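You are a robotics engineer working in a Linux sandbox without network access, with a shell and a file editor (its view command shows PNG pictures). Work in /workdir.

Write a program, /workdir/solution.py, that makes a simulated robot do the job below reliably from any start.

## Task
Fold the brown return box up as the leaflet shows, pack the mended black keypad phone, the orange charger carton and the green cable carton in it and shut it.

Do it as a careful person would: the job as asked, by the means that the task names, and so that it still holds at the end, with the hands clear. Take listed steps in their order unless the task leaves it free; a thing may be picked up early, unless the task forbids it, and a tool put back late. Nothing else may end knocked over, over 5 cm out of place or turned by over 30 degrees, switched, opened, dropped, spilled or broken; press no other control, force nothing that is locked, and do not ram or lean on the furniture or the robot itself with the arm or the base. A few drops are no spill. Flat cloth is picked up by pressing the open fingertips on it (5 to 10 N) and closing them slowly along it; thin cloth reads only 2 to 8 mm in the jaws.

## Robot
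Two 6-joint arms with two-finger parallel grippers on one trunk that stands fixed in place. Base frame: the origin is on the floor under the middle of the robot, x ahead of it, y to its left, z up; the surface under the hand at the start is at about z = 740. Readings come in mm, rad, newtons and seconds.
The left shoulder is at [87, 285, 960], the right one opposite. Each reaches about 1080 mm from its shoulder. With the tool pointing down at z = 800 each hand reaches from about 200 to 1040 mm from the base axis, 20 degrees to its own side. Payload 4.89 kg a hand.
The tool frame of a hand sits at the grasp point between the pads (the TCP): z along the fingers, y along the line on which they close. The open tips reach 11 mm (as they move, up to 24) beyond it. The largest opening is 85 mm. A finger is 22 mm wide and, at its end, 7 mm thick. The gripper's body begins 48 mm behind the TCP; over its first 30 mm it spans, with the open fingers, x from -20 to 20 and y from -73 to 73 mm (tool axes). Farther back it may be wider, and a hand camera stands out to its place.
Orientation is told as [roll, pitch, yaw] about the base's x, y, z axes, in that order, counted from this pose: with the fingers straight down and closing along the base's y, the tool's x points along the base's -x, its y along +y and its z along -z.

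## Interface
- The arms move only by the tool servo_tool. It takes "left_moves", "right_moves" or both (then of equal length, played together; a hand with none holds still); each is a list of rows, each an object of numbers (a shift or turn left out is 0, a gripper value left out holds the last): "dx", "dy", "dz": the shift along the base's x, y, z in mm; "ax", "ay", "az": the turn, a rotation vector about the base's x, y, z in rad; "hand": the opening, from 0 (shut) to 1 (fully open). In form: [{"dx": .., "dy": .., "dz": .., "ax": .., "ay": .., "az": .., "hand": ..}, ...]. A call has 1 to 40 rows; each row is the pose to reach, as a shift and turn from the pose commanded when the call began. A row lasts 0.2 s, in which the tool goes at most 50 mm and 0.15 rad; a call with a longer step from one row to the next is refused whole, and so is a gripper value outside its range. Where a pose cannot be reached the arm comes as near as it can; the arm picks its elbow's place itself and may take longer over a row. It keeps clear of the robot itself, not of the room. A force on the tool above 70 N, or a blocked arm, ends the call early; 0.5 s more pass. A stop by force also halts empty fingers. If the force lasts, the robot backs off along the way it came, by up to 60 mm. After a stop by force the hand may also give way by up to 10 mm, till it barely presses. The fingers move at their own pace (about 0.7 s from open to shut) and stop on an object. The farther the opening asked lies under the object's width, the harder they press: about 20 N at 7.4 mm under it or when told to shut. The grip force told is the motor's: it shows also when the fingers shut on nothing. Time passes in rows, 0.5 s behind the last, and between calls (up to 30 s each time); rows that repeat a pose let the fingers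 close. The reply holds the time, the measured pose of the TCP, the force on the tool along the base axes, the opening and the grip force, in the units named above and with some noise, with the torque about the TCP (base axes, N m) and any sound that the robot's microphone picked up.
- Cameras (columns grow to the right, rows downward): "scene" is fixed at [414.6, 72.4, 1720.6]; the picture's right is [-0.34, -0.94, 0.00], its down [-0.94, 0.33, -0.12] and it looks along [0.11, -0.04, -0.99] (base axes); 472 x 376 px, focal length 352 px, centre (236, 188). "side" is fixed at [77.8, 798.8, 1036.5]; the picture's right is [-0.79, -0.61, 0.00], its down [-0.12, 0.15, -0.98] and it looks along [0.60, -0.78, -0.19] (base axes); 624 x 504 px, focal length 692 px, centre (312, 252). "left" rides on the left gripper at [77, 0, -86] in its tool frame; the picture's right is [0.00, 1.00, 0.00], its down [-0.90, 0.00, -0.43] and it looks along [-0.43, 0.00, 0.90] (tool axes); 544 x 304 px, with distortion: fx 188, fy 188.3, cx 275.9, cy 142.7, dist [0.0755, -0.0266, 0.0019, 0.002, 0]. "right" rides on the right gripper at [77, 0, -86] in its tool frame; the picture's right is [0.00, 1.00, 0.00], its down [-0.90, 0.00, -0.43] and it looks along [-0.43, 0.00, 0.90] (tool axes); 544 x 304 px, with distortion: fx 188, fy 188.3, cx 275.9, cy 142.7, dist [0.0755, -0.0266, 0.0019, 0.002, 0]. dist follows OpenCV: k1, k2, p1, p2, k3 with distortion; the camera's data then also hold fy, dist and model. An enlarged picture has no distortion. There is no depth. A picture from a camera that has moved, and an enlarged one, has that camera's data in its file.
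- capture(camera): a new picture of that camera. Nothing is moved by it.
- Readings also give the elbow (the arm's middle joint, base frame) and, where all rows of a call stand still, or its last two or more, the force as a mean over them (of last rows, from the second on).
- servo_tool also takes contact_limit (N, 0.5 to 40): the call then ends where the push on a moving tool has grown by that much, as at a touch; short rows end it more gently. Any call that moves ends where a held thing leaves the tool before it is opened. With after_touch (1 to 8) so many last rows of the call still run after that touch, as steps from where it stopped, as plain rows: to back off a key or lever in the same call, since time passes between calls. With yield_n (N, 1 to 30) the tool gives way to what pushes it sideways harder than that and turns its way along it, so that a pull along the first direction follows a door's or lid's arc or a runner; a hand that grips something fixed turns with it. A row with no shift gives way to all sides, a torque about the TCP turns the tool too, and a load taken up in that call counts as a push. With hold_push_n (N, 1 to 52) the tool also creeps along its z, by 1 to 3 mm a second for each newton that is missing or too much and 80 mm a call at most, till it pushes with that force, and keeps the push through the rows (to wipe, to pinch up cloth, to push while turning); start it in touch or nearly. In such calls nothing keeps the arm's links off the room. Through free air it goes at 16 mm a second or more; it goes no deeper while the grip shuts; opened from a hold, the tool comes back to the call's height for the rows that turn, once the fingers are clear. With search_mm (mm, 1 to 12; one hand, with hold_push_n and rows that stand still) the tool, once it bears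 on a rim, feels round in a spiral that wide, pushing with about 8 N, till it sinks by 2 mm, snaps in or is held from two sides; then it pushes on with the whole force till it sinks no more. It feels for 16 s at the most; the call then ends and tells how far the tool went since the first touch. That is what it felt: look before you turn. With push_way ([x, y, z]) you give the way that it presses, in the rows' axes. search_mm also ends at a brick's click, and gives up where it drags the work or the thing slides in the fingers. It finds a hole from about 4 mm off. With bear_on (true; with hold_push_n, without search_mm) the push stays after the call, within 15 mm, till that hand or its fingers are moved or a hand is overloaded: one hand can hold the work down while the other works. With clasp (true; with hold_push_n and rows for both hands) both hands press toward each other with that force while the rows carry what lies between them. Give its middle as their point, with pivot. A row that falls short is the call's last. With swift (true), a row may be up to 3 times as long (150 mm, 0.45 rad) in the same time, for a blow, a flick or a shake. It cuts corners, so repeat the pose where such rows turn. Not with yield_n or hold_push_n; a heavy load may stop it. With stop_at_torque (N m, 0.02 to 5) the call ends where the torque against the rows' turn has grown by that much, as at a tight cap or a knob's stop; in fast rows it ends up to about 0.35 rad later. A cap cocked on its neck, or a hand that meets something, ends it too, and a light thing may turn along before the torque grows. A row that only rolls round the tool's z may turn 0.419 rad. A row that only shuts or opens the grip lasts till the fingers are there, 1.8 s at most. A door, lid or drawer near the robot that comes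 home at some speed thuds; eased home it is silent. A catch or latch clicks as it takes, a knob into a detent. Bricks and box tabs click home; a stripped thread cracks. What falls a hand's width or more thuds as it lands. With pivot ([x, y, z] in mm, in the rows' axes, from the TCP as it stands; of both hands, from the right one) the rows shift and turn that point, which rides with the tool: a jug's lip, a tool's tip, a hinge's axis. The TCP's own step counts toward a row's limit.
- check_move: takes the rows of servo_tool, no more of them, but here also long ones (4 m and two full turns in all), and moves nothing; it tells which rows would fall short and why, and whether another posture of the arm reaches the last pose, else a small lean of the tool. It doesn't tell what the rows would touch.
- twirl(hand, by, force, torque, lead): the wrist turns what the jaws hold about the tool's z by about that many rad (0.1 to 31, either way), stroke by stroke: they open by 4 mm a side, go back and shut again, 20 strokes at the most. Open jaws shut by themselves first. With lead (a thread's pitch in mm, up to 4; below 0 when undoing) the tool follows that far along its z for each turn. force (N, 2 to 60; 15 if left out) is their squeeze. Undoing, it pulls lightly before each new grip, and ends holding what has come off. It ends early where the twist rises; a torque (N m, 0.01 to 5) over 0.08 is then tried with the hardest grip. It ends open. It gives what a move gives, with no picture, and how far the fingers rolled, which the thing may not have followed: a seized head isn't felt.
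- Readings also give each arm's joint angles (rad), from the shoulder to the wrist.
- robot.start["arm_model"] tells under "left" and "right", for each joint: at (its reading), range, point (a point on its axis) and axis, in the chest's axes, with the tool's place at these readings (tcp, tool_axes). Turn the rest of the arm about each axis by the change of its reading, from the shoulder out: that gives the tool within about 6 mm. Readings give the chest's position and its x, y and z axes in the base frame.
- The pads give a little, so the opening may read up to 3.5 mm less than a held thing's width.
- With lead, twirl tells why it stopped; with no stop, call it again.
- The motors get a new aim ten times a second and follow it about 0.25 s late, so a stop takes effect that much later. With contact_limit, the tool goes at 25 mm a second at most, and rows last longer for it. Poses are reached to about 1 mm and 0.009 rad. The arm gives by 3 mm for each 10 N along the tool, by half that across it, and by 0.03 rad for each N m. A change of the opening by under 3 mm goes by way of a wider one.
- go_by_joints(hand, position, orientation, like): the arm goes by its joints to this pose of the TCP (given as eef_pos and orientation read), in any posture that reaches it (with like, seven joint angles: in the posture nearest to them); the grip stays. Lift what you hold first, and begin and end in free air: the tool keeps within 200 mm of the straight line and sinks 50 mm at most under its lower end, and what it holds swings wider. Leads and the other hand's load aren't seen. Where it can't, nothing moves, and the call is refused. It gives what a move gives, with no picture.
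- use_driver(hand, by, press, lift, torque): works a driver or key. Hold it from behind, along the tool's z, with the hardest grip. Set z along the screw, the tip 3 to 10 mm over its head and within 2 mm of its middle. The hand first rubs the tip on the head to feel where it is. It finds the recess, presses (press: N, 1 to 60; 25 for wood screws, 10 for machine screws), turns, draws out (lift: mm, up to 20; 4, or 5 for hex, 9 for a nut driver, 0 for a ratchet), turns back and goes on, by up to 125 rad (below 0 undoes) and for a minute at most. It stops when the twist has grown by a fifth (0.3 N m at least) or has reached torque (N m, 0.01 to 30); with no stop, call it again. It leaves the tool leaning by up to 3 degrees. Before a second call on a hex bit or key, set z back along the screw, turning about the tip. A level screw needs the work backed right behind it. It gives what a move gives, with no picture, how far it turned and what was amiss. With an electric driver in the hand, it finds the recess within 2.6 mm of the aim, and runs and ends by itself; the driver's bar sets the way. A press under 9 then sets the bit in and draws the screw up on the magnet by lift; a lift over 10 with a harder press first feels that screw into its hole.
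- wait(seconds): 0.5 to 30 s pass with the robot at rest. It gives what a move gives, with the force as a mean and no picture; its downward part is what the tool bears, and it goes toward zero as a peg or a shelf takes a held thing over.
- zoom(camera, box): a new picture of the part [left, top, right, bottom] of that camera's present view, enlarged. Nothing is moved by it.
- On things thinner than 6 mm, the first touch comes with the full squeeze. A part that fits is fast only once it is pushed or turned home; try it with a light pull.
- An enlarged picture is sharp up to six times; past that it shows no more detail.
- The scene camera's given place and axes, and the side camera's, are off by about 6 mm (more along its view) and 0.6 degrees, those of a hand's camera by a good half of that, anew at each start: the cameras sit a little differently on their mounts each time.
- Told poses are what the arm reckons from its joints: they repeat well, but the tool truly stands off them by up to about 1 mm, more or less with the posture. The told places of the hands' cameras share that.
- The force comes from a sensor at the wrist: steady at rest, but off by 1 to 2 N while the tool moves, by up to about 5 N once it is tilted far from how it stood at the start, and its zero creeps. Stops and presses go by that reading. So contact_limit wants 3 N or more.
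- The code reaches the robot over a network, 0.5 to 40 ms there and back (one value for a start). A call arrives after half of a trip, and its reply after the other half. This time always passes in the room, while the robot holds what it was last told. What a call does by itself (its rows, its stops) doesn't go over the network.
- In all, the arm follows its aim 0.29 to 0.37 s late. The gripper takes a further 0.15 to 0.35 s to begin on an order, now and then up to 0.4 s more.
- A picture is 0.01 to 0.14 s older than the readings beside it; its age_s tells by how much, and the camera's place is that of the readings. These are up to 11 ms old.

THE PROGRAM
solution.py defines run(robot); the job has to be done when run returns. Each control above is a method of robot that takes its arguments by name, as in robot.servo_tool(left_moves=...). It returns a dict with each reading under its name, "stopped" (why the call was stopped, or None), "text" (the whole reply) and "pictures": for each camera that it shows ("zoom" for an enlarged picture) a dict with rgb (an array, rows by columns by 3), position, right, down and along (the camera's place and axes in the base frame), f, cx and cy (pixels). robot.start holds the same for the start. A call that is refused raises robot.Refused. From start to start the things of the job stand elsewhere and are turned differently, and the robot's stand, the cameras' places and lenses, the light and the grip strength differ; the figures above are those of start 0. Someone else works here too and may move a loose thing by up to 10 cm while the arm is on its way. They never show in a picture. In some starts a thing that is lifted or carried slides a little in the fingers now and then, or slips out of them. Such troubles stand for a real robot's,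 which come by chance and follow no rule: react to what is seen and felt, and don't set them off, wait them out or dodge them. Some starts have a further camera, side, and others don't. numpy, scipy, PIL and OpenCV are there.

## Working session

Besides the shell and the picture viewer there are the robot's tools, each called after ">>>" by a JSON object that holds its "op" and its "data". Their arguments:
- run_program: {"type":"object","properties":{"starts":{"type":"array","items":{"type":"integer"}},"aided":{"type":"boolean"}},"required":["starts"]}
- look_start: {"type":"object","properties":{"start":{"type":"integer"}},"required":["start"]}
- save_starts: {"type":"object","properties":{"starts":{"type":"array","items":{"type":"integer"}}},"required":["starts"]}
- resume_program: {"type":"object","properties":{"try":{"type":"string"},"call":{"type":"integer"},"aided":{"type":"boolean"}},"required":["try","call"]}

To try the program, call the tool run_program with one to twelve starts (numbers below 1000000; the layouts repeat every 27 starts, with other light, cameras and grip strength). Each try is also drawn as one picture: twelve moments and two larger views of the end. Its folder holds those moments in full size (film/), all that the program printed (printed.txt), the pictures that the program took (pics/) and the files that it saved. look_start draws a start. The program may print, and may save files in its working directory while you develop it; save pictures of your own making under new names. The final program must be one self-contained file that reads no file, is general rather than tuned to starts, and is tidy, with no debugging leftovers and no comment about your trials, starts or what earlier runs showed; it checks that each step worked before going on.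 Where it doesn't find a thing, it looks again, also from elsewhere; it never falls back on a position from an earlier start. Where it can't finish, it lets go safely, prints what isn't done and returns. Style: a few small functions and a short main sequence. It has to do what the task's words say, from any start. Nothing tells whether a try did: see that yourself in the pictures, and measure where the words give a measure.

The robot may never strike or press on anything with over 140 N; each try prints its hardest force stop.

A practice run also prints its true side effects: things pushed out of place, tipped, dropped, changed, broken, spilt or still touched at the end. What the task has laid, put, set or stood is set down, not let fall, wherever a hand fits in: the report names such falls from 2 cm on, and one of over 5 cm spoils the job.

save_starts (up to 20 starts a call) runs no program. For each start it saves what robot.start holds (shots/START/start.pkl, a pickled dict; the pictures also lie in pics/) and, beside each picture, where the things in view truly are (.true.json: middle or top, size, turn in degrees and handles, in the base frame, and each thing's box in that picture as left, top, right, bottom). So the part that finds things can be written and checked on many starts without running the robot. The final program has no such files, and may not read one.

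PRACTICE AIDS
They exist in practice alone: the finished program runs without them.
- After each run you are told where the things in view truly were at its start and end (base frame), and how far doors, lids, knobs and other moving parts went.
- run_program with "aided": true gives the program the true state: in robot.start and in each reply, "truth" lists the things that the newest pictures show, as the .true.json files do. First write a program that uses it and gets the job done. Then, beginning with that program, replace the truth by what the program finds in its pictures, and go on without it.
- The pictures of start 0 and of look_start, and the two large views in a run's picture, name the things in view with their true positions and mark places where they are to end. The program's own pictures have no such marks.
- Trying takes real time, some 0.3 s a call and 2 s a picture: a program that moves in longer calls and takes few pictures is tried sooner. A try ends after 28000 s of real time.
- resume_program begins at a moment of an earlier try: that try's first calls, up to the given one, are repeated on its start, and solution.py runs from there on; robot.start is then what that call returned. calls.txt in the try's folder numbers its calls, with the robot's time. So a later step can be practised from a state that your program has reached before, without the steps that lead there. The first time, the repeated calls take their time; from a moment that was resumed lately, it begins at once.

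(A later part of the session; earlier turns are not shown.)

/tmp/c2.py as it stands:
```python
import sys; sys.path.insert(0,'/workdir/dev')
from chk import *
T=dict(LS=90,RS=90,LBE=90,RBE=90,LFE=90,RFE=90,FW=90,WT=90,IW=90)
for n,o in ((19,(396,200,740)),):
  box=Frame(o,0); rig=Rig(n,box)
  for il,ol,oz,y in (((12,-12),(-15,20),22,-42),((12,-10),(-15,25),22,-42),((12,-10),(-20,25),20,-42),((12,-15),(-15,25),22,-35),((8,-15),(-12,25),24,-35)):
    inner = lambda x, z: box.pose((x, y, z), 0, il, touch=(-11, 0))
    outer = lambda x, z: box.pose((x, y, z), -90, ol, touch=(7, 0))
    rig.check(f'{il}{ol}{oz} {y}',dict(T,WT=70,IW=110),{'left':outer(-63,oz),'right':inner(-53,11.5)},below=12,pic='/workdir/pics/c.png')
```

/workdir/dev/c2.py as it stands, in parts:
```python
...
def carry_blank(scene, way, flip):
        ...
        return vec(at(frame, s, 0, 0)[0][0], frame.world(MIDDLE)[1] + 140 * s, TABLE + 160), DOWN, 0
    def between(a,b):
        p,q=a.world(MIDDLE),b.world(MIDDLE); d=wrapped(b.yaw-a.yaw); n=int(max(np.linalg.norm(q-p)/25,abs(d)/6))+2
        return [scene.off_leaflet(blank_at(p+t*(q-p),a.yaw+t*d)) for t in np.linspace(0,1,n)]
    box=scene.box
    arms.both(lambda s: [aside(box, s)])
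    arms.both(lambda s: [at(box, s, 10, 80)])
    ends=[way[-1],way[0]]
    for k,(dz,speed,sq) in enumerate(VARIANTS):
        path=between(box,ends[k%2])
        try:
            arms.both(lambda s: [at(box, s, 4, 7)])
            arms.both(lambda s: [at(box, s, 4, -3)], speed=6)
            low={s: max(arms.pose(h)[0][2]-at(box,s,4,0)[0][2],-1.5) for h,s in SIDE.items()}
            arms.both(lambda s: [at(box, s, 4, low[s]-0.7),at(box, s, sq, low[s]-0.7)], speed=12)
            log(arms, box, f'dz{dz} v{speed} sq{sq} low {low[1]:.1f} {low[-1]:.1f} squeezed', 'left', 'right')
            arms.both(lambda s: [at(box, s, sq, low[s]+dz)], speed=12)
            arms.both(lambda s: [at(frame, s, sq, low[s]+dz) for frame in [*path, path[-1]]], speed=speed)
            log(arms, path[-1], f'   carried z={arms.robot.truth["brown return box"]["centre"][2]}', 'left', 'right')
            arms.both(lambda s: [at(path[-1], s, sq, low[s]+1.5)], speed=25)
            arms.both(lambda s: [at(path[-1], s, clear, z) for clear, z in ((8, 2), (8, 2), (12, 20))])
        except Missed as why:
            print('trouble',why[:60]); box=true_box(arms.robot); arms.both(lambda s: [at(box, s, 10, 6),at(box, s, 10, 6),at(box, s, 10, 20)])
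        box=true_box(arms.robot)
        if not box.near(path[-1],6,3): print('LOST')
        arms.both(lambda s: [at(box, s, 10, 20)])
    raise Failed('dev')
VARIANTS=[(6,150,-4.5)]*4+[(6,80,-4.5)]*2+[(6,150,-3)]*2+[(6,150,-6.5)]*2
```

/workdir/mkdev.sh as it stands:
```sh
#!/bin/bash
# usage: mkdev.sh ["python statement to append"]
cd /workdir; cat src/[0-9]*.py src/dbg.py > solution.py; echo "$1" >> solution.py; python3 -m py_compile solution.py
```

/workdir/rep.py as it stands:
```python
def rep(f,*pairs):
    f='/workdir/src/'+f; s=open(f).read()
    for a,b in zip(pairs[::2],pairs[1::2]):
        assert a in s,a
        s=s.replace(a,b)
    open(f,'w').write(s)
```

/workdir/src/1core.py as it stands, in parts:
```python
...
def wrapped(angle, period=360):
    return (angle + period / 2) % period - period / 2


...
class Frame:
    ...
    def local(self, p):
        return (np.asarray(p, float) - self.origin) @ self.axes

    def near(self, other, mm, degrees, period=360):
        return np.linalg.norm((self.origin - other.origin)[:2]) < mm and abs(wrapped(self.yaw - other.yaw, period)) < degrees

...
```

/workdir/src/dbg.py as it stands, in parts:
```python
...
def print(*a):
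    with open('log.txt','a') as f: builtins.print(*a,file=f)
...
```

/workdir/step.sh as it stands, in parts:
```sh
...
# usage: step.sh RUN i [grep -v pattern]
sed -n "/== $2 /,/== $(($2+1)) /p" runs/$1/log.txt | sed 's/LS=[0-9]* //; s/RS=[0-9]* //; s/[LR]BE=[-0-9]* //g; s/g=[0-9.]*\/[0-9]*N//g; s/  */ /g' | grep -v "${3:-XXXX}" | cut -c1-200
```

>>> {"op": "run_program", "data": {"starts": [44,62,8,11], "aided": true}}

```text
start 44: the program ran to its end; ended at 170 s after 114 calls; force stops 0; side effects: none; picture: runs/070_start44/film.png
truly, at the start (base frame, mm): brown return box middle [559.0, 204.0, 741.0], turned 116.0 degrees; mended black keypad phone middle [458.0, -139.0, 748.0], turned -157.0 degrees; brown return box inside top [558.0, 203.0, 743.0], turned 116.0 degrees; orange charger carton middle [546.0, -104.0, 752.0], turned 174.0 degrees; green cable carton middle [667.0, -9.0, 749.0], turned 17.0 degrees; brown return box right front ear middle [586.0, 350.0, 741.0], turned to -0.0 degrees (shut 90.0, open 0.0); brown return box right side middle [507.0, 312.0, 741.0], turned to 0.0 degrees (shut 90.0, open 0.0); brown return box wall top middle [660.0, 253.0, 741.0], turned to -0.0 degrees (shut 90.0, open 0.0); brown return box inner wall middle [684.0, 264.0, 741.0], turned to 0.0 degrees (shut 90.0, open 0.0); brown return box front wall middle [636.0, 241.0, 741.0], turned to -0.0 degrees (shut 90.0, open 0.0); brown return box right back ear middle [431.0, 275.0, 741.0], turned to 0.0 degrees (shut 90.0, open 0.0); brown return box left lid wing middle [456.0, 32.0, 741.0], turned to 0.0 degrees (shut 90.0, open 0.0); brown return box left back ear middle [535.0, 59.0, 741.0], turned to 0.0 degrees (shut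 90.0, open 0.0); teal port panel middle [657.0, 637.0, 760.0], turned -90.0 degrees; yellow polishing cloth middle [453.0, -372.0, 760.0], its own corners [[527.0, -321.0, 741.0], [510.0, -414.0, 743.0], [388.0, -448.0, 741.0], [474.0, -309.0, 750.0]], 24% lying open; brown return box back wall middle [483.0, 167.0, 741.0], turned to -0.0 degrees (shut 90.0, open 0.0)
truly, at the end (base frame, mm): brown return box middle [559.0, 203.0, 742.0], turned 116.0 degrees; mended black keypad phone middle [458.0, -139.0, 748.0], turned -157.0 degrees; brown return box inside top [557.0, 202.0, 743.0], turned 116.0 degrees; orange charger carton middle [546.0, -104.0, 752.0], turned 174.0 degrees; green cable carton middle [700.0, -51.0, 749.0], turned -45.0 degrees; brown return box left side middle [611.0, 95.0, 742.0], turned to 0.5 degrees (shut 90.0, open 0.0); brown return box right side middle [506.0, 311.0, 742.0], turned to 1.0 degrees (shut 90.0, open 0.0); brown return box right back ear middle [430.0, 274.0, 742.0], turned to 0.1 degrees (shut 90.0, open 0.0); brown return box left back ear middle [535.0, 58.0, 742.0], turned to 0.7 degrees (shut 90.0, open 0.0); brown return box left front ear middle [690.0, 133.0, 742.0], turned to 0.1 degrees (shut 90.0, open 0.0); brown return box right front ear middle [585.0, 349.0, 742.0], turned to 0.6 degrees (shut 90.0, open 0.0); brown return box right lid wing middle [360.0, 228.0, 742.0], turned to 0.1 degrees (shut 90.0, open 0.0); brown return box left lid wing middle [455.0, 32.0, 742.0], turned to 0.4 degrees (shut 90.0, open 0.0); brown return box back wall middle [482.0, 166.0, 742.0], turned to -0.1 degrees (shut 90.0, open 0.0); brown return box front wall middle [635.0, 240.0, 742.0], turned to 0.1 degrees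 (shut 90.0, open 0.0); brown return box lid middle [410.0, 131.0, 742.0], turned to 0.2 degrees (shut 90.0, open 0.0)
truly, parts that move: brown return box right front ear turns from 90 (shut) to 0 (open) degrees: -0 at the start, -0 to 0.8 on the way, 0.6 at the end; brown return box right side turns from 90 (shut) to 0 (open) degrees: 0 at the start, -0.1 to 6.7 on the way, 1 at the end; brown return box wall top turns from 90 (shut) to 0 (open) degrees: -0 at the start, -0 to -0 on the way, -0 at the end; brown return box inner wall turns from 90 (shut) to 0 (open) degrees: 0 at the start, 0 to 0 on the way, -0 at the end; brown return box front wall turns from 90 (shut) to 0 (open) degrees: -0 at the start, -0 to 0.4 on the way, 0.1 at the end; brown return box right back ear turns from 90 (shut) to 0 (open) degrees: 0 at the start, 0 to 0.7 on the way, 0.1 at the end; brown return box left lid wing turns from 90 (shut) to 0 (open) degrees: 0 at the start, 0 to 0.4 on the way, 0.4 at the end; brown return box left back ear turns from 90 (shut) to 0 (open) degrees: 0 at the start, 0 to 1.3 on the way, 0.7 at the end

start 62: the program ran to its end; ended at 185 s after 114 calls; force stops 0; side effects: none; picture: runs/070_start62/film.png
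truly, at the start (base frame, mm): brown return box middle [627.0, 10.0, 741.0], turned -156.0 degrees; mended black keypad phone middle [471.0, -195.0, 748.0], turned -172.0 degrees; brown return box inside top [627.0, 9.0, 743.0], turned -156.0 degrees; orange charger carton middle [565.0, -313.0, 752.0], turned -147.0 degrees; green cable carton middle [684.0, -317.0, 749.0], turned 14.0 degrees; brown return box inner wall middle [571.0, 137.0, 741.0], turned to -0.0 degrees (shut 90.0, open 0.0); brown return box wall top middle [582.0, 113.0, 741.0], turned to -0.0 degrees (shut 90.0, open 0.0); brown return box front wall middle [592.0, 89.0, 741.0], turned to -0.0 degrees (shut 90.0, open 0.0); brown return box left front ear middle [701.0, 139.0, 741.0], turned to -0.0 degrees (shut 90.0, open 0.0); brown return box right front ear middle [482.0, 42.0, 741.0], turned to -0.0 degrees (shut 90.0, open 0.0); brown return box left side middle [737.0, 59.0, 741.0], turned to 0.0 degrees (shut 90.0, open 0.0); brown return box right side middle [516.0, -38.0, 741.0], turned to 0.0 degrees (shut 90.0, open 0.0); green bench cloth middle [724.0, -526.0, 765.0], its own corners [[644.0, -511.0, 755.0], [642.0, -586.0, 745.0], [688.0, -568.0, 767.0], [749.0, -416.0, 741.0]], 22% lying open; yellow polishing cloth middle [503.0, -522.0, 760.0], its own corners [[578.0, -471.0, 741.0], [560.0, -563.0, 743.0], [438.0, -597.0, 741.0], [525.0, -459.0, 750.0]], 24% lying open; brown return box back wall middle [661.0, -68.0, 741.0], turned to -0.0 degrees (shut 90.0, open 0.0); brown return box left back ear middle [770.0, -19.0, 741.0], turned to 0.0 degrees (shut 90.0, open 0.0)
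truly, at the end (base frame, mm): brown return box middle [611.0, 10.0, 742.0], turned -156.0 degrees; mended black keypad phone middle [469.0, -202.0, 748.0], turned -90.0 degrees; brown return box inside top [611.0, 8.0, 743.0], turned -156.0 degrees; orange charger carton middle [565.0, -313.0, 752.0], turned -147.0 degrees; green cable carton middle [684.0, -317.0, 749.0], turned 14.0 degrees; brown return box right side middle [501.0, -39.0, 742.0], turned to 1.0 degrees (shut 90.0, open 0.0); brown return box left side middle [720.0, 58.0, 742.0], turned to 1.2 degrees (shut 90.0, open 0.0); brown return box right back ear middle [535.0, -116.0, 742.0], turned to 0.8 degrees (shut 90.0, open 0.0); brown return box left back ear middle [754.0, -19.0, 742.0], turned to 0.8 degrees (shut 90.0, open 0.0); brown return box right front ear middle [465.0, 41.0, 742.0], turned to 0.1 degrees (shut 90.0, open 0.0); brown return box left front ear middle [685.0, 138.0, 742.0], turned to 0.0 degrees (shut 90.0, open 0.0); brown return box right lid wing middle [579.0, -188.0, 742.0], turned to 0.1 degrees (shut 90.0, open 0.0); brown return box left lid wing middle [778.0, -100.0, 742.0], turned to 0.2 degrees (shut 90.0, open 0.0); box folding leaflet middle [937.0, -74.0, 873.0], turned -74.0 degrees; brown return box back wall middle [645.0, -68.0, 742.0], turned to -0.0 degrees (shut 90.0, open 0.0); brown return box front wall middle [576.0, 88.0, 742.0], turned to 0.1 degrees (shut 90.0, open 0.0)
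truly, parts that move: brown return box inner wall turns from 90 (shut) to 0 (open) degrees: -0 at the start, -0 to -0 on the way, -0 at the end; brown return box wall top turns from 90 (shut) to 0 (open) degrees: -0 at the start, -0 to -0 on the way, -0 at the end; brown return box front wall turns from 90 (shut) to 0 (open) degrees: -0 at the start, -0 to 0.1 on the way, 0.1 at the end; brown return box left front ear turns from 90 (shut) to 0 (open) degrees: -0 at the start, -0 to 0.1 on the way, 0 at the end; brown return box right front ear turns from 90 (shut) to 0 (open) degrees: -0 at the start, -0 to 0.1 on the way, 0.1 at the end; brown return box left side turns from 90 (shut) to 0 (open) degrees: 0 at the start, -0.1 to 5.8 on the way, 1.2 at the end; brown return box right side turns from 90 (shut) to 0 (open) degrees: 0 at the start, -0.1 to 6 on the way, 1 at the end; brown return box back wall turns from 90 (shut) to 0 (open) degrees: -0 at the start, -0.3 to 1 on the way, -0 at the end

start 8: the program ran to its end; ended at 171 s after 114 calls; force stops 0; side effects: none; picture: runs/070_start8/film.png
truly, at the start (base frame, mm): brown return box middle [627.0, 10.0, 741.0], turned -156.0 degrees; mended black keypad phone middle [471.0, -195.0, 748.0], turned -172.0 degrees; brown return box inside top [627.0, 9.0, 743.0], turned -156.0 degrees; orange charger carton middle [565.0, -313.0, 752.0], turned -147.0 degrees; green cable carton middle [684.0, -317.0, 749.0], turned 14.0 degrees; brown return box front wall middle [592.0, 89.0, 741.0], turned to -0.0 degrees (shut 90.0, open 0.0); brown return box wall top middle [582.0, 113.0, 741.0], turned to -0.0 degrees (shut 90.0, open 0.0); brown return box inner wall middle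 [571.0, 137.0, 741.0], turned to -0.0 degrees (shut 90.0, open 0.0); brown return box left front ear middle [701.0, 139.0, 741.0], turned to -0.0 degrees (shut 90.0, open 0.0); brown return box right front ear middle [482.0, 42.0, 741.0], turned to -0.0 degrees (shut 90.0, open 0.0); brown return box left side middle [737.0, 59.0, 741.0], turned to 0.0 degrees (shut 90.0, open 0.0); yellow polishing cloth middle [503.0, -522.0, 760.0], its own corners [[578.0, -471.0, 741.0], [560.0, -563.0, 743.0], [438.0, -597.0, 741.0], [525.0, -459.0, 750.0]], 24% lying open; brown return box right side middle [516.0, -38.0, 741.0], turned to 0.0 degrees (shut 90.0, open 0.0); brown return box back wall middle [661.0, -68.0, 741.0], turned to -0.0 degrees (shut 90.0, open 0.0); brown return box left back ear middle [770.0, -19.0, 741.0], turned to 0.0 degrees (shut 90.0, open 0.0); brown return box right lid wing middle [594.0, -187.0, 741.0], turned to 0.0 degrees (shut 90.0, open 0.0)
truly, at the end (base frame, mm): brown return box middle [611.0, 11.0, 742.0], turned -157.0 degrees; mended black keypad phone middle [472.0, -198.0, 748.0], turned -89.0 degrees; brown return box inside top [612.0, 10.0, 743.0], turned -157.0 degrees; orange charger carton middle [565.0, -313.0, 752.0], turned -147.0 degrees; green cable carton middle [684.0, -317.0, 749.0], turned 14.0 degrees; brown return box left side middle [722.0, 59.0, 742.0], turned to 1.2 degrees (shut 90.0, open 0.0); brown return box right side middle [501.0, -36.0, 742.0], turned to 1.1 degrees (shut 90.0, open 0.0); brown return box left back ear middle [755.0, -19.0, 742.0], turned to 0.6 degrees (shut 90.0, open 0.0); brown return box right back ear middle [535.0, -114.0, 742.0], turned to 0.8 degrees (shut 90.0,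 open 0.0); brown return box right front ear middle [467.0, 44.0, 742.0], turned to 0.1 degrees (shut 90.0, open 0.0); brown return box left front ear middle [687.0, 139.0, 742.0], turned to 0.0 degrees (shut 90.0, open 0.0); brown return box left lid wing middle [778.0, -100.0, 742.0], turned to 0.1 degrees (shut 90.0, open 0.0); brown return box right lid wing middle [577.0, -186.0, 742.0], turned to 0.4 degrees (shut 90.0, open 0.0); box folding leaflet middle [937.0, -74.0, 873.0], turned -74.0 degrees; brown return box back wall middle [645.0, -67.0, 742.0], turned to -0.1 degrees (shut 90.0, open 0.0); brown return box front wall middle [578.0, 90.0, 742.0], turned to 0.0 degrees (shut 90.0, open 0.0)
truly, parts that move: brown return box front wall turns from 90 (shut) to 0 (open) degrees: -0 at the start, -0 to 0.1 on the way, 0 at the end; brown return box wall top turns from 90 (shut) to 0 (open) degrees: -0 at the start, -0 to -0 on the way, -0 at the end; brown return box inner wall turns from 90 (shut) to 0 (open) degrees: -0 at the start, -0 to -0 on the way, -0 at the end; brown return box left front ear turns from 90 (shut) to 0 (open) degrees: -0 at the start, -0 to -0 on the way, 0 at the end; brown return box right front ear turns from 90 (shut) to 0 (open) degrees: -0 at the start, -0 to 0.1 on the way, 0.1 at the end; brown return box left side turns from 90 (shut) to 0 (open) degrees: 0 at the start, -0.1 to 6.3 on the way, 1.2 at the end; brown return box right side turns from 90 (shut) to 0 (open) degrees: 0 at the start, -0.2 to 5.5 on the way, 1.1 at the end; brown return box back wall turns from 90 (shut) to 0 (open) degrees: -0 at the start, -0.3 to 0.8 on the way, -0.1 at the end

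start 11: the program ran to its end; ended at 141 s after 103 calls; force stops 0; side effects: none; picture: runs/070_start11/film.png
truly, at the start (base frame, mm): brown return box middle [549.0, -36.0, 741.0], turned -113.0 degrees; mended black keypad phone middle [422.0, -226.0, 748.0], turned -98.0 degrees; brown return box inside top [550.0, -37.0, 743.0], turned -113.0 degrees; orange charger carton middle [609.0, -283.0, 752.0], turned 24.0 degrees; green cable carton middle [704.0, -288.0, 749.0], turned 130.0 degrees; yellow polishing cloth middle [453.0, -522.0, 760.0], its own corners [[528.0, -471.0, 741.0], [510.0, -563.0, 743.0], [388.0, -597.0, 741.0], [475.0, -459.0, 750.0]], 24% lying open; green bench cloth middle [674.0, -526.0, 765.0], its own corners [[594.0, -511.0, 755.0], [592.0, -586.0, 745.0], [638.0, -568.0, 767.0], [699.0, -416.0, 741.0]], 22% lying open; small white spray middle [618.0, -705.0, 798.0], turned -90.0 degrees; brown return box left side middle [595.0, 75.0, 741.0], turned to 0.0 degrees (shut 90.0, open 0.0); brown return box left front ear middle [515.0, 108.0, 741.0], turned to -0.0 degrees (shut 90.0, open 0.0); brown return box front wall middle [470.0, -3.0, 741.0], turned to -0.0 degrees (shut 90.0, open 0.0); brown return box left back ear middle [673.0, 42.0, 741.0], turned to 0.0 degrees (shut 90.0, open 0.0); brown return box wall top middle [445.0, 7.0, 741.0], turned to -0.0 degrees (shut 90.0, open 0.0); brown return box back wall middle [627.0, -69.0, 741.0], turned to -0.0 degrees (shut 90.0, open 0.0); brown return box inner wall middle [421.0, 18.0, 741.0], turned to -0.0 degrees (shut 90.0, open 0.0); purple wipes packet middle [513.0, -760.0, 776.0], turned -90.0 degrees
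truly, at the end (base frame, mm): brown return box middle [537.0, -36.0, 742.0], turned -113.0 degrees; mended black keypad phone middle [422.0, -226.0, 748.0], turned -98.0 degrees; brown return box inside top [538.0, -37.0, 743.0], turned -113.0 degrees; orange charger carton middle [609.0, -283.0, 752.0], turned 24.0 degrees; green cable carton middle [704.0, -288.0, 749.0], turned 130.0 degrees; brown return box right side middle [490.0, -147.0, 742.0], turned to 0.3 degrees (shut 90.0, open 0.0); brown return box left side middle [583.0, 75.0, 742.0], turned to 1.3 degrees (shut 90.0, open 0.0); brown return box left back ear middle [661.0, 41.0, 742.0], turned to 0.4 degrees (shut 90.0, open 0.0); brown return box right back ear middle [568.0, -180.0, 742.0], turned to 0.5 degrees (shut 90.0, open 0.0); brown return box right front ear middle [409.0, -113.0, 742.0], turned to 0.1 degrees (shut 90.0, open 0.0); brown return box left front ear middle [503.0, 109.0, 742.0], turned to 0.0 degrees (shut 90.0, open 0.0); brown return box left lid wing middle [734.0, -1.0, 742.0], turned to 0.0 degrees (shut 90.0, open 0.0); brown return box right lid wing middle [649.0, -202.0, 742.0], turned to 0.4 degrees (shut 90.0, open 0.0); brown return box back wall middle [615.0, -69.0, 742.0], turned to -0.2 degrees (shut 90.0, open 0.0); brown return box front wall middle [458.0, -3.0, 742.0], turned to 0.1 degrees (shut 90.0, open 0.0); brown return box lid middle [689.0, -101.0, 742.0], turned to 0.0 degrees (shut 90.0, open 0.0)
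truly, parts that move: brown return box left side turns from 90 (shut) to 0 (open) degrees: 0 at the start, 0 to 7.3 on the way, 1.3 at the end; brown return box left front ear turns from 90 (shut) to 0 (open) degrees: -0 at the start, -0 to -0 on the way, 0 at the end; brown return box front wall turns from 90 (shut) to 0 (open) degrees: -0 at the start, -0.2 to 0.1 on the way, 0.1 at the end; brown return box left back ear turns from 90 (shut) to 0 (open) degrees: 0 at the start, 0 to 0.5 on the way, 0.4 at the end; brown return box wall top turns from 90 (shut) to 0 (open) degrees: -0 at the start, -0 to -0 on the way, -0 at the end; brown return box back wall turns from 90 (shut) to 0 (open) degrees: -0 at the start, -0.3 to 0.6 on the way, -0.2 at the end; brown return box inner wall turns from 90 (shut) to 0 (open) degrees: -0 at the start, -0 to -0 on the way, -0 at the end; brown return box right back ear turns from 90 (shut) to 0 (open) degrees: 0 at the start, 0 to 0.6 on the way, 0.5 at the end
```

```bash
cd /workdir && for s in 44 62 8 11; do grep 'squeezed\|carried\|trouble\|LOST' runs/070_start$s/log.txt | sed 's/g=0.0\/[0-9]*N//g; s/^#[0-9]* t[0-9]* //; s/\[ /[/g; s/  */ /g' | cut -c1-170; echo; done
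```

```text
dz6 v150 sq-4.5 low -0.1 -0.8 squeezed: l e=[0.1 -2. 0.8] F=[-0.1 -9.2 4.4] r e=[0.5 2.1 0.9] F=[0.2 9.8 3.1] | [-1. 0.2] 0 0 
 carried z=746.0: l e=[0.9 -2.8 -1.6] F=[-0.2 -6.4 -0.2] r e=[0.8 1.4 -0.1] F=[0.4 7.1 -0.3] | [-0.1 -0.7] 0 1 LS=1 RS=1
LOST
dz6 v150 sq-4.5 low -0.4 -0.8 squeezed: l e=[0.2 -2.8 0.9] F=[-1.1 -8.4 5.9] r e=[0.1 1.6 0.9] F=[0.2 7.3 1.3] | [0. 0.] 0 0 LBE=1
 carried z=742.0: l e=[0.6 0.2 -0.1] F=[-0.2 0.8 0.1] r e=[-0.1 -0.6 -0.2] F=[-0.9 0.1 -0.2] | [-7.1 -7.9] 17 0 LS=1 RS=1 LBE=1
LOST
dz6 v150 sq-4.5 low -0.3 -0.6 squeezed: l e=[0.4 -2.2 0.9] F=[0.8 -8.3 4.9] r e=[-0.6 2.2 0.6] F=[-0.2 8. 2.2] | [0. 0.] 0 0 
 carried z=742.0: l e=[0.1 -0.2 -0.2] F=[0.4 -0.6 -0.2] r e=[-0. -1.1 -0.6] F=[0.2 0.9 0.1] | [0.4 2.5] 0 0 LS=1 RS=1
dz6 v150 sq-4.5 low -0.1 -0.6 squeezed: l e=[0.4 -2.7 0.7] F=[-0.7 -6.8 3.4] r e=[0.5 2. 0.7] F=[0.7 6.4 2.7] | [1. 0.2] 0 0 
 carried z=745.0: l e=[-0.4 -2.8 -0.8] F=[0.8 -7.5 -0.4] r e=[0.3 1.6 -0.8] F=[-1.6 8.2 -0.3] | [-0.1 -0.2] -1 1 LS=2 RS=2
LOST
dz6 v80 sq-4.5 low -0.2 -0.5 squeezed: l e=[0.2 -2.3 0.7] F=[0.8 -7.8 3.7] r e=[-0. 2.5 0.5] F=[-0.2 7.9 3.9] | [-0.9 0.4] 0 0 
 carried z=742.0: l e=[0.1 -0.5 0. ] F=[0.5 0.7 0.2] r e=[-0. -1. 0.] F=[0.2 0.5 0.1] | [13.9 11.2] -32 0 LS=1 RS=1
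LOST
dz6 v80 sq-4.5 low -0.2 -0.5 squeezed: l e=[0.5 -2.6 0.7] F=[2. -8.5 7.1] r e=[0.4 2.2 0.8] F=[-0.7 8.1 1.8] | [0. 0.] 0 0 
 carried z=746.0: l e=[0.3 -2. -0.4] F=[0.4 -7.4 -0.2] r e=[0.2 2.4 -0.4] F=[-0.6 8.1 -0.2] | [-0.1 -0.2] 0 1 LS=2 RS=2
dz6 v150 sq-3 low -0.3 -0.5 squeezed: l e=[-0.2 -1.2 0.9] F=[-0.4 -5.1 3.7] r e=[0.4 1.2 0.7] F=[0. 6.2 3.7] | [0. 0.] 0 0 
 carried z=748.0: l e=[0.5 -2. -0.6] F=[0.8 -2.5 -0.7] r e=[-0. 0.4 -0.2] F=[0.4 3.4 0.2] | [0.9 -0.5] 0 2 
dz6 v150 sq-3 low -0.2 -0.8 squeezed: l e=[-0.1 -1.7 0.6] F=[0.5 -4.4 4.2] r e=[-0.2 0.8 0.8] F=[0.2 4.2 2.4] | [0. 0.] 0 0 
 carried z=747.0: l e=[0.8 -1.4 -0.2] F=[0.3 -4.7 -0.1] r e=[0.4 0.8 -0.8] F=[-0.9 4.9 -0.1] | [0.8 -0.6] 0 1 
dz6 v150 sq-6.5 low 0.0 -0.6 squeezed: l e=[0.2 -3.6 0.4] F=[ 0.2 -13.5 4.5] r e=[0.3 4. 0.7] F=[-0.1 11.5 3.8] | [0. 0.] 0 0 
 carried z=742.0: l e=[0.1 -0.6 -0.4] F=[0.5 0.1 -0.4] r e=[0.2 -0.5 -0.3] F=[-0.3 -0.3 -0.1] | [0.4 2.5] -13 0 
LOST
dz6 v150 sq-6.5 low 0.0 -0.8 squeezed: l e=[0.4 -4.2 0.4] F=[-0.6 -10.4 4.7] r e=[0.4 3.7 0.9] F=[0.1 10.1 2. ] | [0. 0.] 0 0 
 carried z=742.0: l e=[-0. -2.9 -0.3] F=[ 0.2 -10.9 -0.8] r e=[0.3 3.7 -0.6] F=[-0.8 11.6 0.2] | [-0.1 -0.2] 0 0 LS=6 RS=7

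dz6 v150 sq-4.5 low -1.3 0.3 squeezed: l e=[-0.6 2.3 0.8] F=[0.8 6.2 1.7] r e=[-0.1 -1.8 1. ] F=[-0.5 -8.5 6.1] | [-0.3 0.5] 0 0 
 carried z=742.0: l e=[0.1 0.2 -0.4] F=[-0.1 -0.7 0.6] r e=[0.7 0.3 -0.3] F=[-0.4 0.1 0.5] | [-1. 2.] -6 0 LS=1 RS=1
LOST
dz6 v150 sq-4.5 low -0.9 0.4 squeezed: l e=[0.3 2.3 0.7] F=[-1.8 6.5 4.3] r e=[0.6 -1.9 0.8] F=[1.3 -8. 3.9] | [0. 0.] 0 0 
 carried z=742.0: l e=[0.4 -0.1 -0.3] F=[0.4 -0.7 0.1] r e=[-0.3 0.7 0.1] F=[0.5 -0.2 0.6] | [-17. -15.1] 12 0 LS=1 RS=1
LOST
dz6 v150 sq-4.5 low -1.2 0.4 squeezed: l e=[-0.4 2.6 0.7] F=[0.4 7. 3.2] r e=[0.2 -1.9 1. ] F=[2.1 -8.5 6.5] | [0.6 0.8] 0 0 
 carried z=746.0: l e=[-0.3 2.1 -1.1] F=[-0.7 7.8 0.4] r e=[0.9 -1.7 -1. ] F=[-0.3 -8.3 0.3] | [1. 0.] 0 1 LS=2 RS=2
dz6 v150 sq-4.5 low -1.1 0.4 squeezed: l e=[0.1 2.4 1. ] F=[-1.1 8.8 3.7] r e=[1.2 -2. 0.7] F=[-0.7 -9.2 3.5] | [0. 0.] 0 0 
 carried z=747.0: l e=[-0.6 2.3 -0.2] F=[0. 6.8 -0.4] r e=[-0.8 -1.8 -0.9] F=[0.5 -7.8 0.3] | [-1.2 0.9] -1 1 
dz6 v80 sq-4.5 low -1.1 0.4 squeezed: l e=[-0.2 2.3 0.6] F=[0.2 6.6 1.3] r e=[-0.3 -2.2 0.8] F=[0. -9.4 5.6] | [0. 0.] 0 0 
 carried z=742.0: l e=[-0.4 2. -0.8] F=[0.7 6.1 -0.2] r e=[0.6 -1.7 -0.1] F=[0.2 -6.6 0.1] | [1. 0.] 0 0 LS=6 RS=6
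dz6 v80 sq-4.5 low -0.8 0.4 squeezed: l e=[0. 2.5 0.6] F=[-1.9 7.6 3.9] r e=[0.8 -1.9 0.8] F=[1.5 -8.2 3.2] | [0. 0.] 0 0 LS=1
 carried z=747.0: l e=[-0.1 2.4 0.4] F=[0.1 6. 0.3] r e=[-0.4 -2.1 -0.9] F=[0.4 -6.6 0. ] | [-0.7 -0.4] 0 0 LS=1 RS=1
dz6 v150 sq-3 low -1.2 0.2 squeezed: l e=[-0.2 1.2 0.5] F=[0.3 4.3 1.8] r e=[0.1 -1. 1. ] F=[1. -6.2 4.8] | [0. 0.] 0 0 LS=1
 carried z=748.0: l e=[-0.1 0.6 -0.6] F=[0.1 3.6 0.8] r e=[0.4 -1.2 0.1] F=[0.1 -4.1 0.3] | [0. 0.] 0 2 LS=1
dz6 v150 sq-3 low -1.0 0.6 squeezed: l e=[0.1 1.4 0.7] F=[-0.4 4.3 3.9] r e=[0.5 -1.3 0.6] F=[-0.2 -4.7 3.6] | [0. 0.] 0 0 
 carried z=748.0: l e=[-0.6 1.4 -0.4] F=[-0.2 3.8 0.3] r e=[-0. -0.8 -0.9] F=[0.2 -4.7 0.4] | [-0.3 0.5] 0 2 
dz6 v150 sq-6.5 low -1.2 0.3 squeezed: l e=[-1. 3.9 0.8] F=[0.2 10.8 1. ] r e=[0.1 -3.6 0.9] F=[ 0.2 -14.7 6.7] | [-0.9 0.4] 1 0 
 carried z=744.0: l e=[0. 3.4 -1.1] F=[0.1 11. 1. ] r e=[0.9 -3.3 -0.8] F=[-0.1 -11.1 0.2] | [0. 0.] 0 1 LS=4 RS=4
dz6 v150 sq-6.5 low -0.9 0.5 squeezed: l e=[0.1 3.9 0.7] F=[-1.3 11.5 3.7] r e=[1.4 -3.6 0.7] F=[ 1.2 -12.8 3.8] | [1. 0.] 0 0 LS=1 RS=1
 carried z=747.0: l e=[-0.7 3.7 0.2] F=[-0.1 10.4 0.8] r e=[-0.2 -3.2 -1.9] F=[ 0.2 -10.5 -0.3] | [-0.3 0.5] 0 1 LS=1 RS=1

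dz6 v150 sq-4.5 low -0.5 -0.2 squeezed: l e=[0. 2.3 1.1] F=[1.2 6.7 1. ] r e=[-0.4 -3.1 0.7] F=[0.1 -9.7 6. ] | [0.9 -0.7] 0 0 
 carried z=741.0: l e=[0.1 -0.5 0.4] F=[0.2 -0.2 0.3] r e=[-0.6 0.4 -0.1] F=[-0.5 -0.1 0.7] | [0. 1.] -7 0 LS=1 RS=1
LOST
dz6 v150 sq-4.5 low -0.2 -0.3 squeezed: l e=[0.8 2.7 0.5] F=[0.5 7.9 2.4] r e=[-0.5 -2.8 0.8] F=[0.1 -9.2 4.4] | [0. 0.] 0 0 
 carried z=742.0: l e=[0.6 -0.3 0.2] F=[-0.2 -0. 0.4] r e=[0.2 -0.5 0.1] F=[0.2 -0.1 0. ] | [-32.1 -36.5] 26 0 LS=1 RS=1
LOST
dz6 v150 sq-4.5 low -0.5 -0.2 squeezed: l e=[0.5 2.7 1. ] F=[0.2 5.9 1.8] r e=[-0.5 -2.9 0.6] F=[0.9 -9.7 5.9] | [-0.8 -0.6] 0 0 LS=1
 carried z=747.0: l e=[0.4 2.5 0. ] F=[0.6 9.1 0.2] r e=[-0.4 -2.5 -1.6] F=[-0.4 -8.6 0. ] | [0. -1.] 0 1 LS=1 RS=1
dz6 v150 sq-4.5 low -0.2 -0.2 squeezed: l e=[0.2 2.8 0.6] F=[-1.2 9.9 2.4] r e=[-0.1 -2.4 0.7] F=[0.6 -7.4 3.5] | [0. 0.] 0 0 LS=1
 carried z=748.0: l e=[-0.5 2.9 0.5] F=[-0.9 7. -0.2] r e=[-0.7 -2.8 -0.8] F=[0.2 -6.5 0.7] | [-0.9 0.1] 0 1 LS=1 RS=1
dz6 v80 sq-4.5 low -0.1 -0.4 squeezed: l e=[-0.3 2.7 0.5] F=[-1.7 6.9 1.3] r e=[-0.2 -2.9 1. ] F=[0.7 -9.3 5.4] | [0. 0.] 0 0 LS=1
 carried z=742.0: l e=[0.5 2.6 -0.6] F=[-0.5 8.1 -0.1] r e=[-0.1 -2.2 -0.5] F=[-0.1 -7.3 0.1] | [0. 0.] 0 0 LS=6 RS=6
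dz6 v80 sq-4.5 low -0.2 -0.2 squeezed: l e=[0.3 2.5 0.7] F=[-1.5 8.4 4. ] r e=[0. -2.8 0.6] F=[-1.8 -8.9 3.7] | [1. 0.] 0 0 LS=1
 carried z=747.0: l e=[-0.6 2.4 0.2] F=[-0.8 7.3 -0.2] r e=[-0. -3. -0.9] F=[0.3 -7.5 -0.2] | [0.9 -0.7] -1 1 LS=1 RS=2
dz6 v150 sq-3 low -0.3 -0.2 squeezed: l e=[-0.3 1.4 0.9] F=[0.3 3.9 1.4] r e=[-0.5 -2.1 0.6] F=[0.8 -5.3 4. ] | [-0.4 -0.9] 0 0 RS=1
 carried z=747.0: l e=[-0.5 1.4 -0.3] F=[0. 6.1 -0.3] r e=[-0.4 -1.6 -0.7] F=[0. -5.7 0.2] | [-1. -1.] 0 1 RS=1
dz6 v150 sq-3 low -0.1 -0.1 squeezed: l e=[0.6 1.6 0.3] F=[-1.8 5.3 2.7] r e=[-0.3 -1.6 0.7] F=[0.1 -6.5 3.2] | [0. -1.] 0 0 
 carried z=748.0: l e=[-0.8 1.6 0.1] F=[-0.6 4.4 -0.1] r e=[-0.3 -1.9 -1.2] F=[-0.6 -3.3 0.4] | [-0.4 -1.2] 0 1 
dz6 v150 sq-6.5 low -0.3 0.0 squeezed: l e=[-1. 4. 0.7] F=[0.6 9.6 0.3] r e=[-0.2 -4.9 0.5] F=[ 0.2 -13.6 6.5] | [-0.4 -0.9] 0 0 
 carried z=743.0: l e=[0.5 3.6 -0.8] F=[-0.2 11.7 0. ] r e=[-0.1 -4.4 -0.7] F=[ 0.2 -11.4 0.6] | [0. 0.] 0 1 LS=6 RS=6
dz6 v150 sq-6.5 low -0.2 -0.1 squeezed: l e=[0.2 4. 0.4] F=[0. 12.6 3. ] r e=[0.2 -4.4 0.6] F=[ 0. -13.2 4.1] | [0. 0.] 0 0 LS=1 RS=1
 carried z=747.0: l e=[-0.6 4.6 0.6] F=[0.1 10.5 0.2] r e=[-0.5 -4.2 -1.5] F=[ 0. -10.5 0.1] | [-0.9 0.1] -1 1 LS=1 RS=1

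dz6 v150 sq-4.5 low -0.5 -0.2 squeezed: l e=[0.2 2.1 1. ] F=[-1.1 7.9 3. ] r e=[-0.1 -3. 0.9] F=[0.8 -7.6 4.5] | [0.4 0. ] -0 0 
 carried z=742.0: l e=[0. 0.1 0.1] F=[0.1 0.1 -0.4] r e=[-0.5 0. -0.2] F=[-0.2 0.3 -0.2] | [13. -69.] -21 0 
LOST
dz6 v150 sq-4.5 low -0.3 -0.3 squeezed: l e=[0.3 2.6 0.7] F=[-0.7 6.7 2.5] r e=[-0.4 -3.2 0.8] F=[0.6 -6.9 4.2] | [0. 0.] 0 0 
 carried z=747.0: l e=[-0.3 2.3 -0.1] F=[-0.5 7.2 -0.9] r e=[0.1 -2.9 -1.6] F=[0.3 -7.2 -0.1] | [0.4 0. ] -0 0 
dz6 v150 sq-4.5 low -0.3 -0.2 squeezed: l e=[0.1 2.4 0.7] F=[-0.9 7.7 2.8] r e=[-0. -3.1 0.6] F=[-0.2 -6.9 3.3] | [0. 0.] 0 0 
 carried z=742.0: l e=[-0.1 -0.1 0.1] F=[-1. 0.3 -0.7] r e=[-0.6 -0.2 -1. ] F=[-0.5 -0.2 -0.2] | [11. -67.] -21 0 
LOST
dz6 v150 sq-4.5 low -0.5 0.0 squeezed: l e=[0.1 2.8 0.7] F=[-0.6 6.5 2.4] r e=[-0. -3.4 0.6] F=[0.3 -7. 3.9] | [0. 0.] 0 0 
 carried z=747.0: l e=[0.3 2.4 -0.4] F=[-0.1 5.6 -0.8] r e=[-0.5 -3. -1.3] F=[0.3 -5.6 -0.3] | [-0.5 -0.3] -0 0 
dz6 v80 sq-4.5 low -0.3 -0.1 squeezed: l e=[0.4 2.2 0.6] F=[0.1 5.8 0.2] r e=[0.4 -3.5 0.7] F=[-0.2 -7. 3.9] | [-0.9 -0.4] 0 0 
 carried z=747.0: l e=[0.2 2.2 -0.8] F=[-0.1 7.3 -0.1] r e=[-0.6 -3.3 -1.3] F=[-0.1 -6.6 -0.1] | [-1. -1.] 0 1 
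dz6 v80 sq-4.5 low -0.4 -0.3 squeezed: l e=[0.4 2.2 0.7] F=[0. 8.2 2.7] r e=[-0.2 -3.3 0.9] F=[0.2 -7.9 3.9] | [0. -1.] 0 0 
 carried z=747.0: l e=[-0.3 2.1 -0.3] F=[-0. 6.8 -0.8] r e=[-0.4 -3. -1.3] F=[0.6 -5. -0.8] | [-0.5 -0.3] -0 1 
dz6 v150 sq-3 low -0.3 -0.2 squeezed: l e=[0.6 1. 0.7] F=[-0.3 3.5 -0.8] r e=[0.1 -2.1 0.8] F=[-0.1 -4.5 3. ] | [0.4 -0.9] 0 0 
 carried z=742.0: l e=[-0.4 0.5 0.4] F=[0.2 0.2 -0.5] r e=[-0.9 -0.6 -0.4] F=[-0.1 -0.2 0. ] | [12. -71.] -22 0 
LOST
dz6 v150 sq-3 low -0.5 -0.1 squeezed: l e=[0.8 1.7 0.9] F=[0.2 4.1 1.8] r e=[0.3 -2.2 0.6] F=[0.5 -3.8 2.8] | [0. 0.] 0 0 
 carried z=747.0: l e=[0.2 1.4 -0.1] F=[-0.3 3.7 -0.9] r e=[-0.2 -2. -1.2] F=[-0.2 -3.4 -0.5] | [-0.5 -0.3] 1 0 
dz6 v150 sq-6.5 low -0.5 -0.2 squeezed: l e=[0.5 3.8 0.8] F=[-0.1 10.9 2.6] r e=[-0.2 -4.6 0.7] F=[ 0.7 -11.9 5.1] | [0. 0.] 0 0 
 carried z=743.0: l e=[0.4 3.5 -0.6] F=[-1. 10.6 -0.1] r e=[-0.4 -4.5 -1.7] F=[-0.1 -11.1 -0.3] | [0. 0.] 0 0 LS=4 RS=4
dz6 v150 sq-6.5 low -0.4 -0.4 squeezed: l e=[0.7 4.1 0.7] F=[-1. 13.2 3.2] r e=[-0.2 -4.9 0.9] F=[ 0.1 -12.5 3.8] | [0. 0.] 0 0 LS=1
 carried z=742.0: l e=[0.5 3.1 -0.6] F=[-0.4 10.8 0.3] r e=[-1.2 -4.8 -1.1] F=[0.5 -8.5 0.3] | [-0.5 -0.3] -0 0 LS=7 RS=6
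```

```bash
cd /workdir && python3 - <<'EOF'
from rep import rep
s=open('dev/c2.py').read()
s=s.replace("def between(a,b):","def between(a,b,mm):").replace("/25,abs(d)/6))","/mm,abs(d)/(mm/4)))").replace("between(box,ends[k%2])","between(box,ends[k%2],speed)")
s=s.replace("[*path, path[-1]]], speed=speed)","[*path, path[-1]]], speed=245)")
s=s.replace("VARIANTS=[(6,150,-4.5)]*4+[(6,80,-4.5)]*2+[(6,150,-3)]*2+[(6,150,-6.5)]*2","VARIANTS=[(4,16,-4.5)]*4+[(4,25,-4.5)]*4+[(4,16,-3.5)]*2")
s=s.replace("if not box.near(path[-1],6,3): print('LOST')","if not box.near(path[-1],6,3): print('LOST',path[-1].local(box.origin),wrapped(box.yaw-path[-1].yaw))")
open('dev/c2.py','w').write(s)
EOF
./mkdev.sh "$(cat dev/c2.py)"
```

```text
(no output)
```

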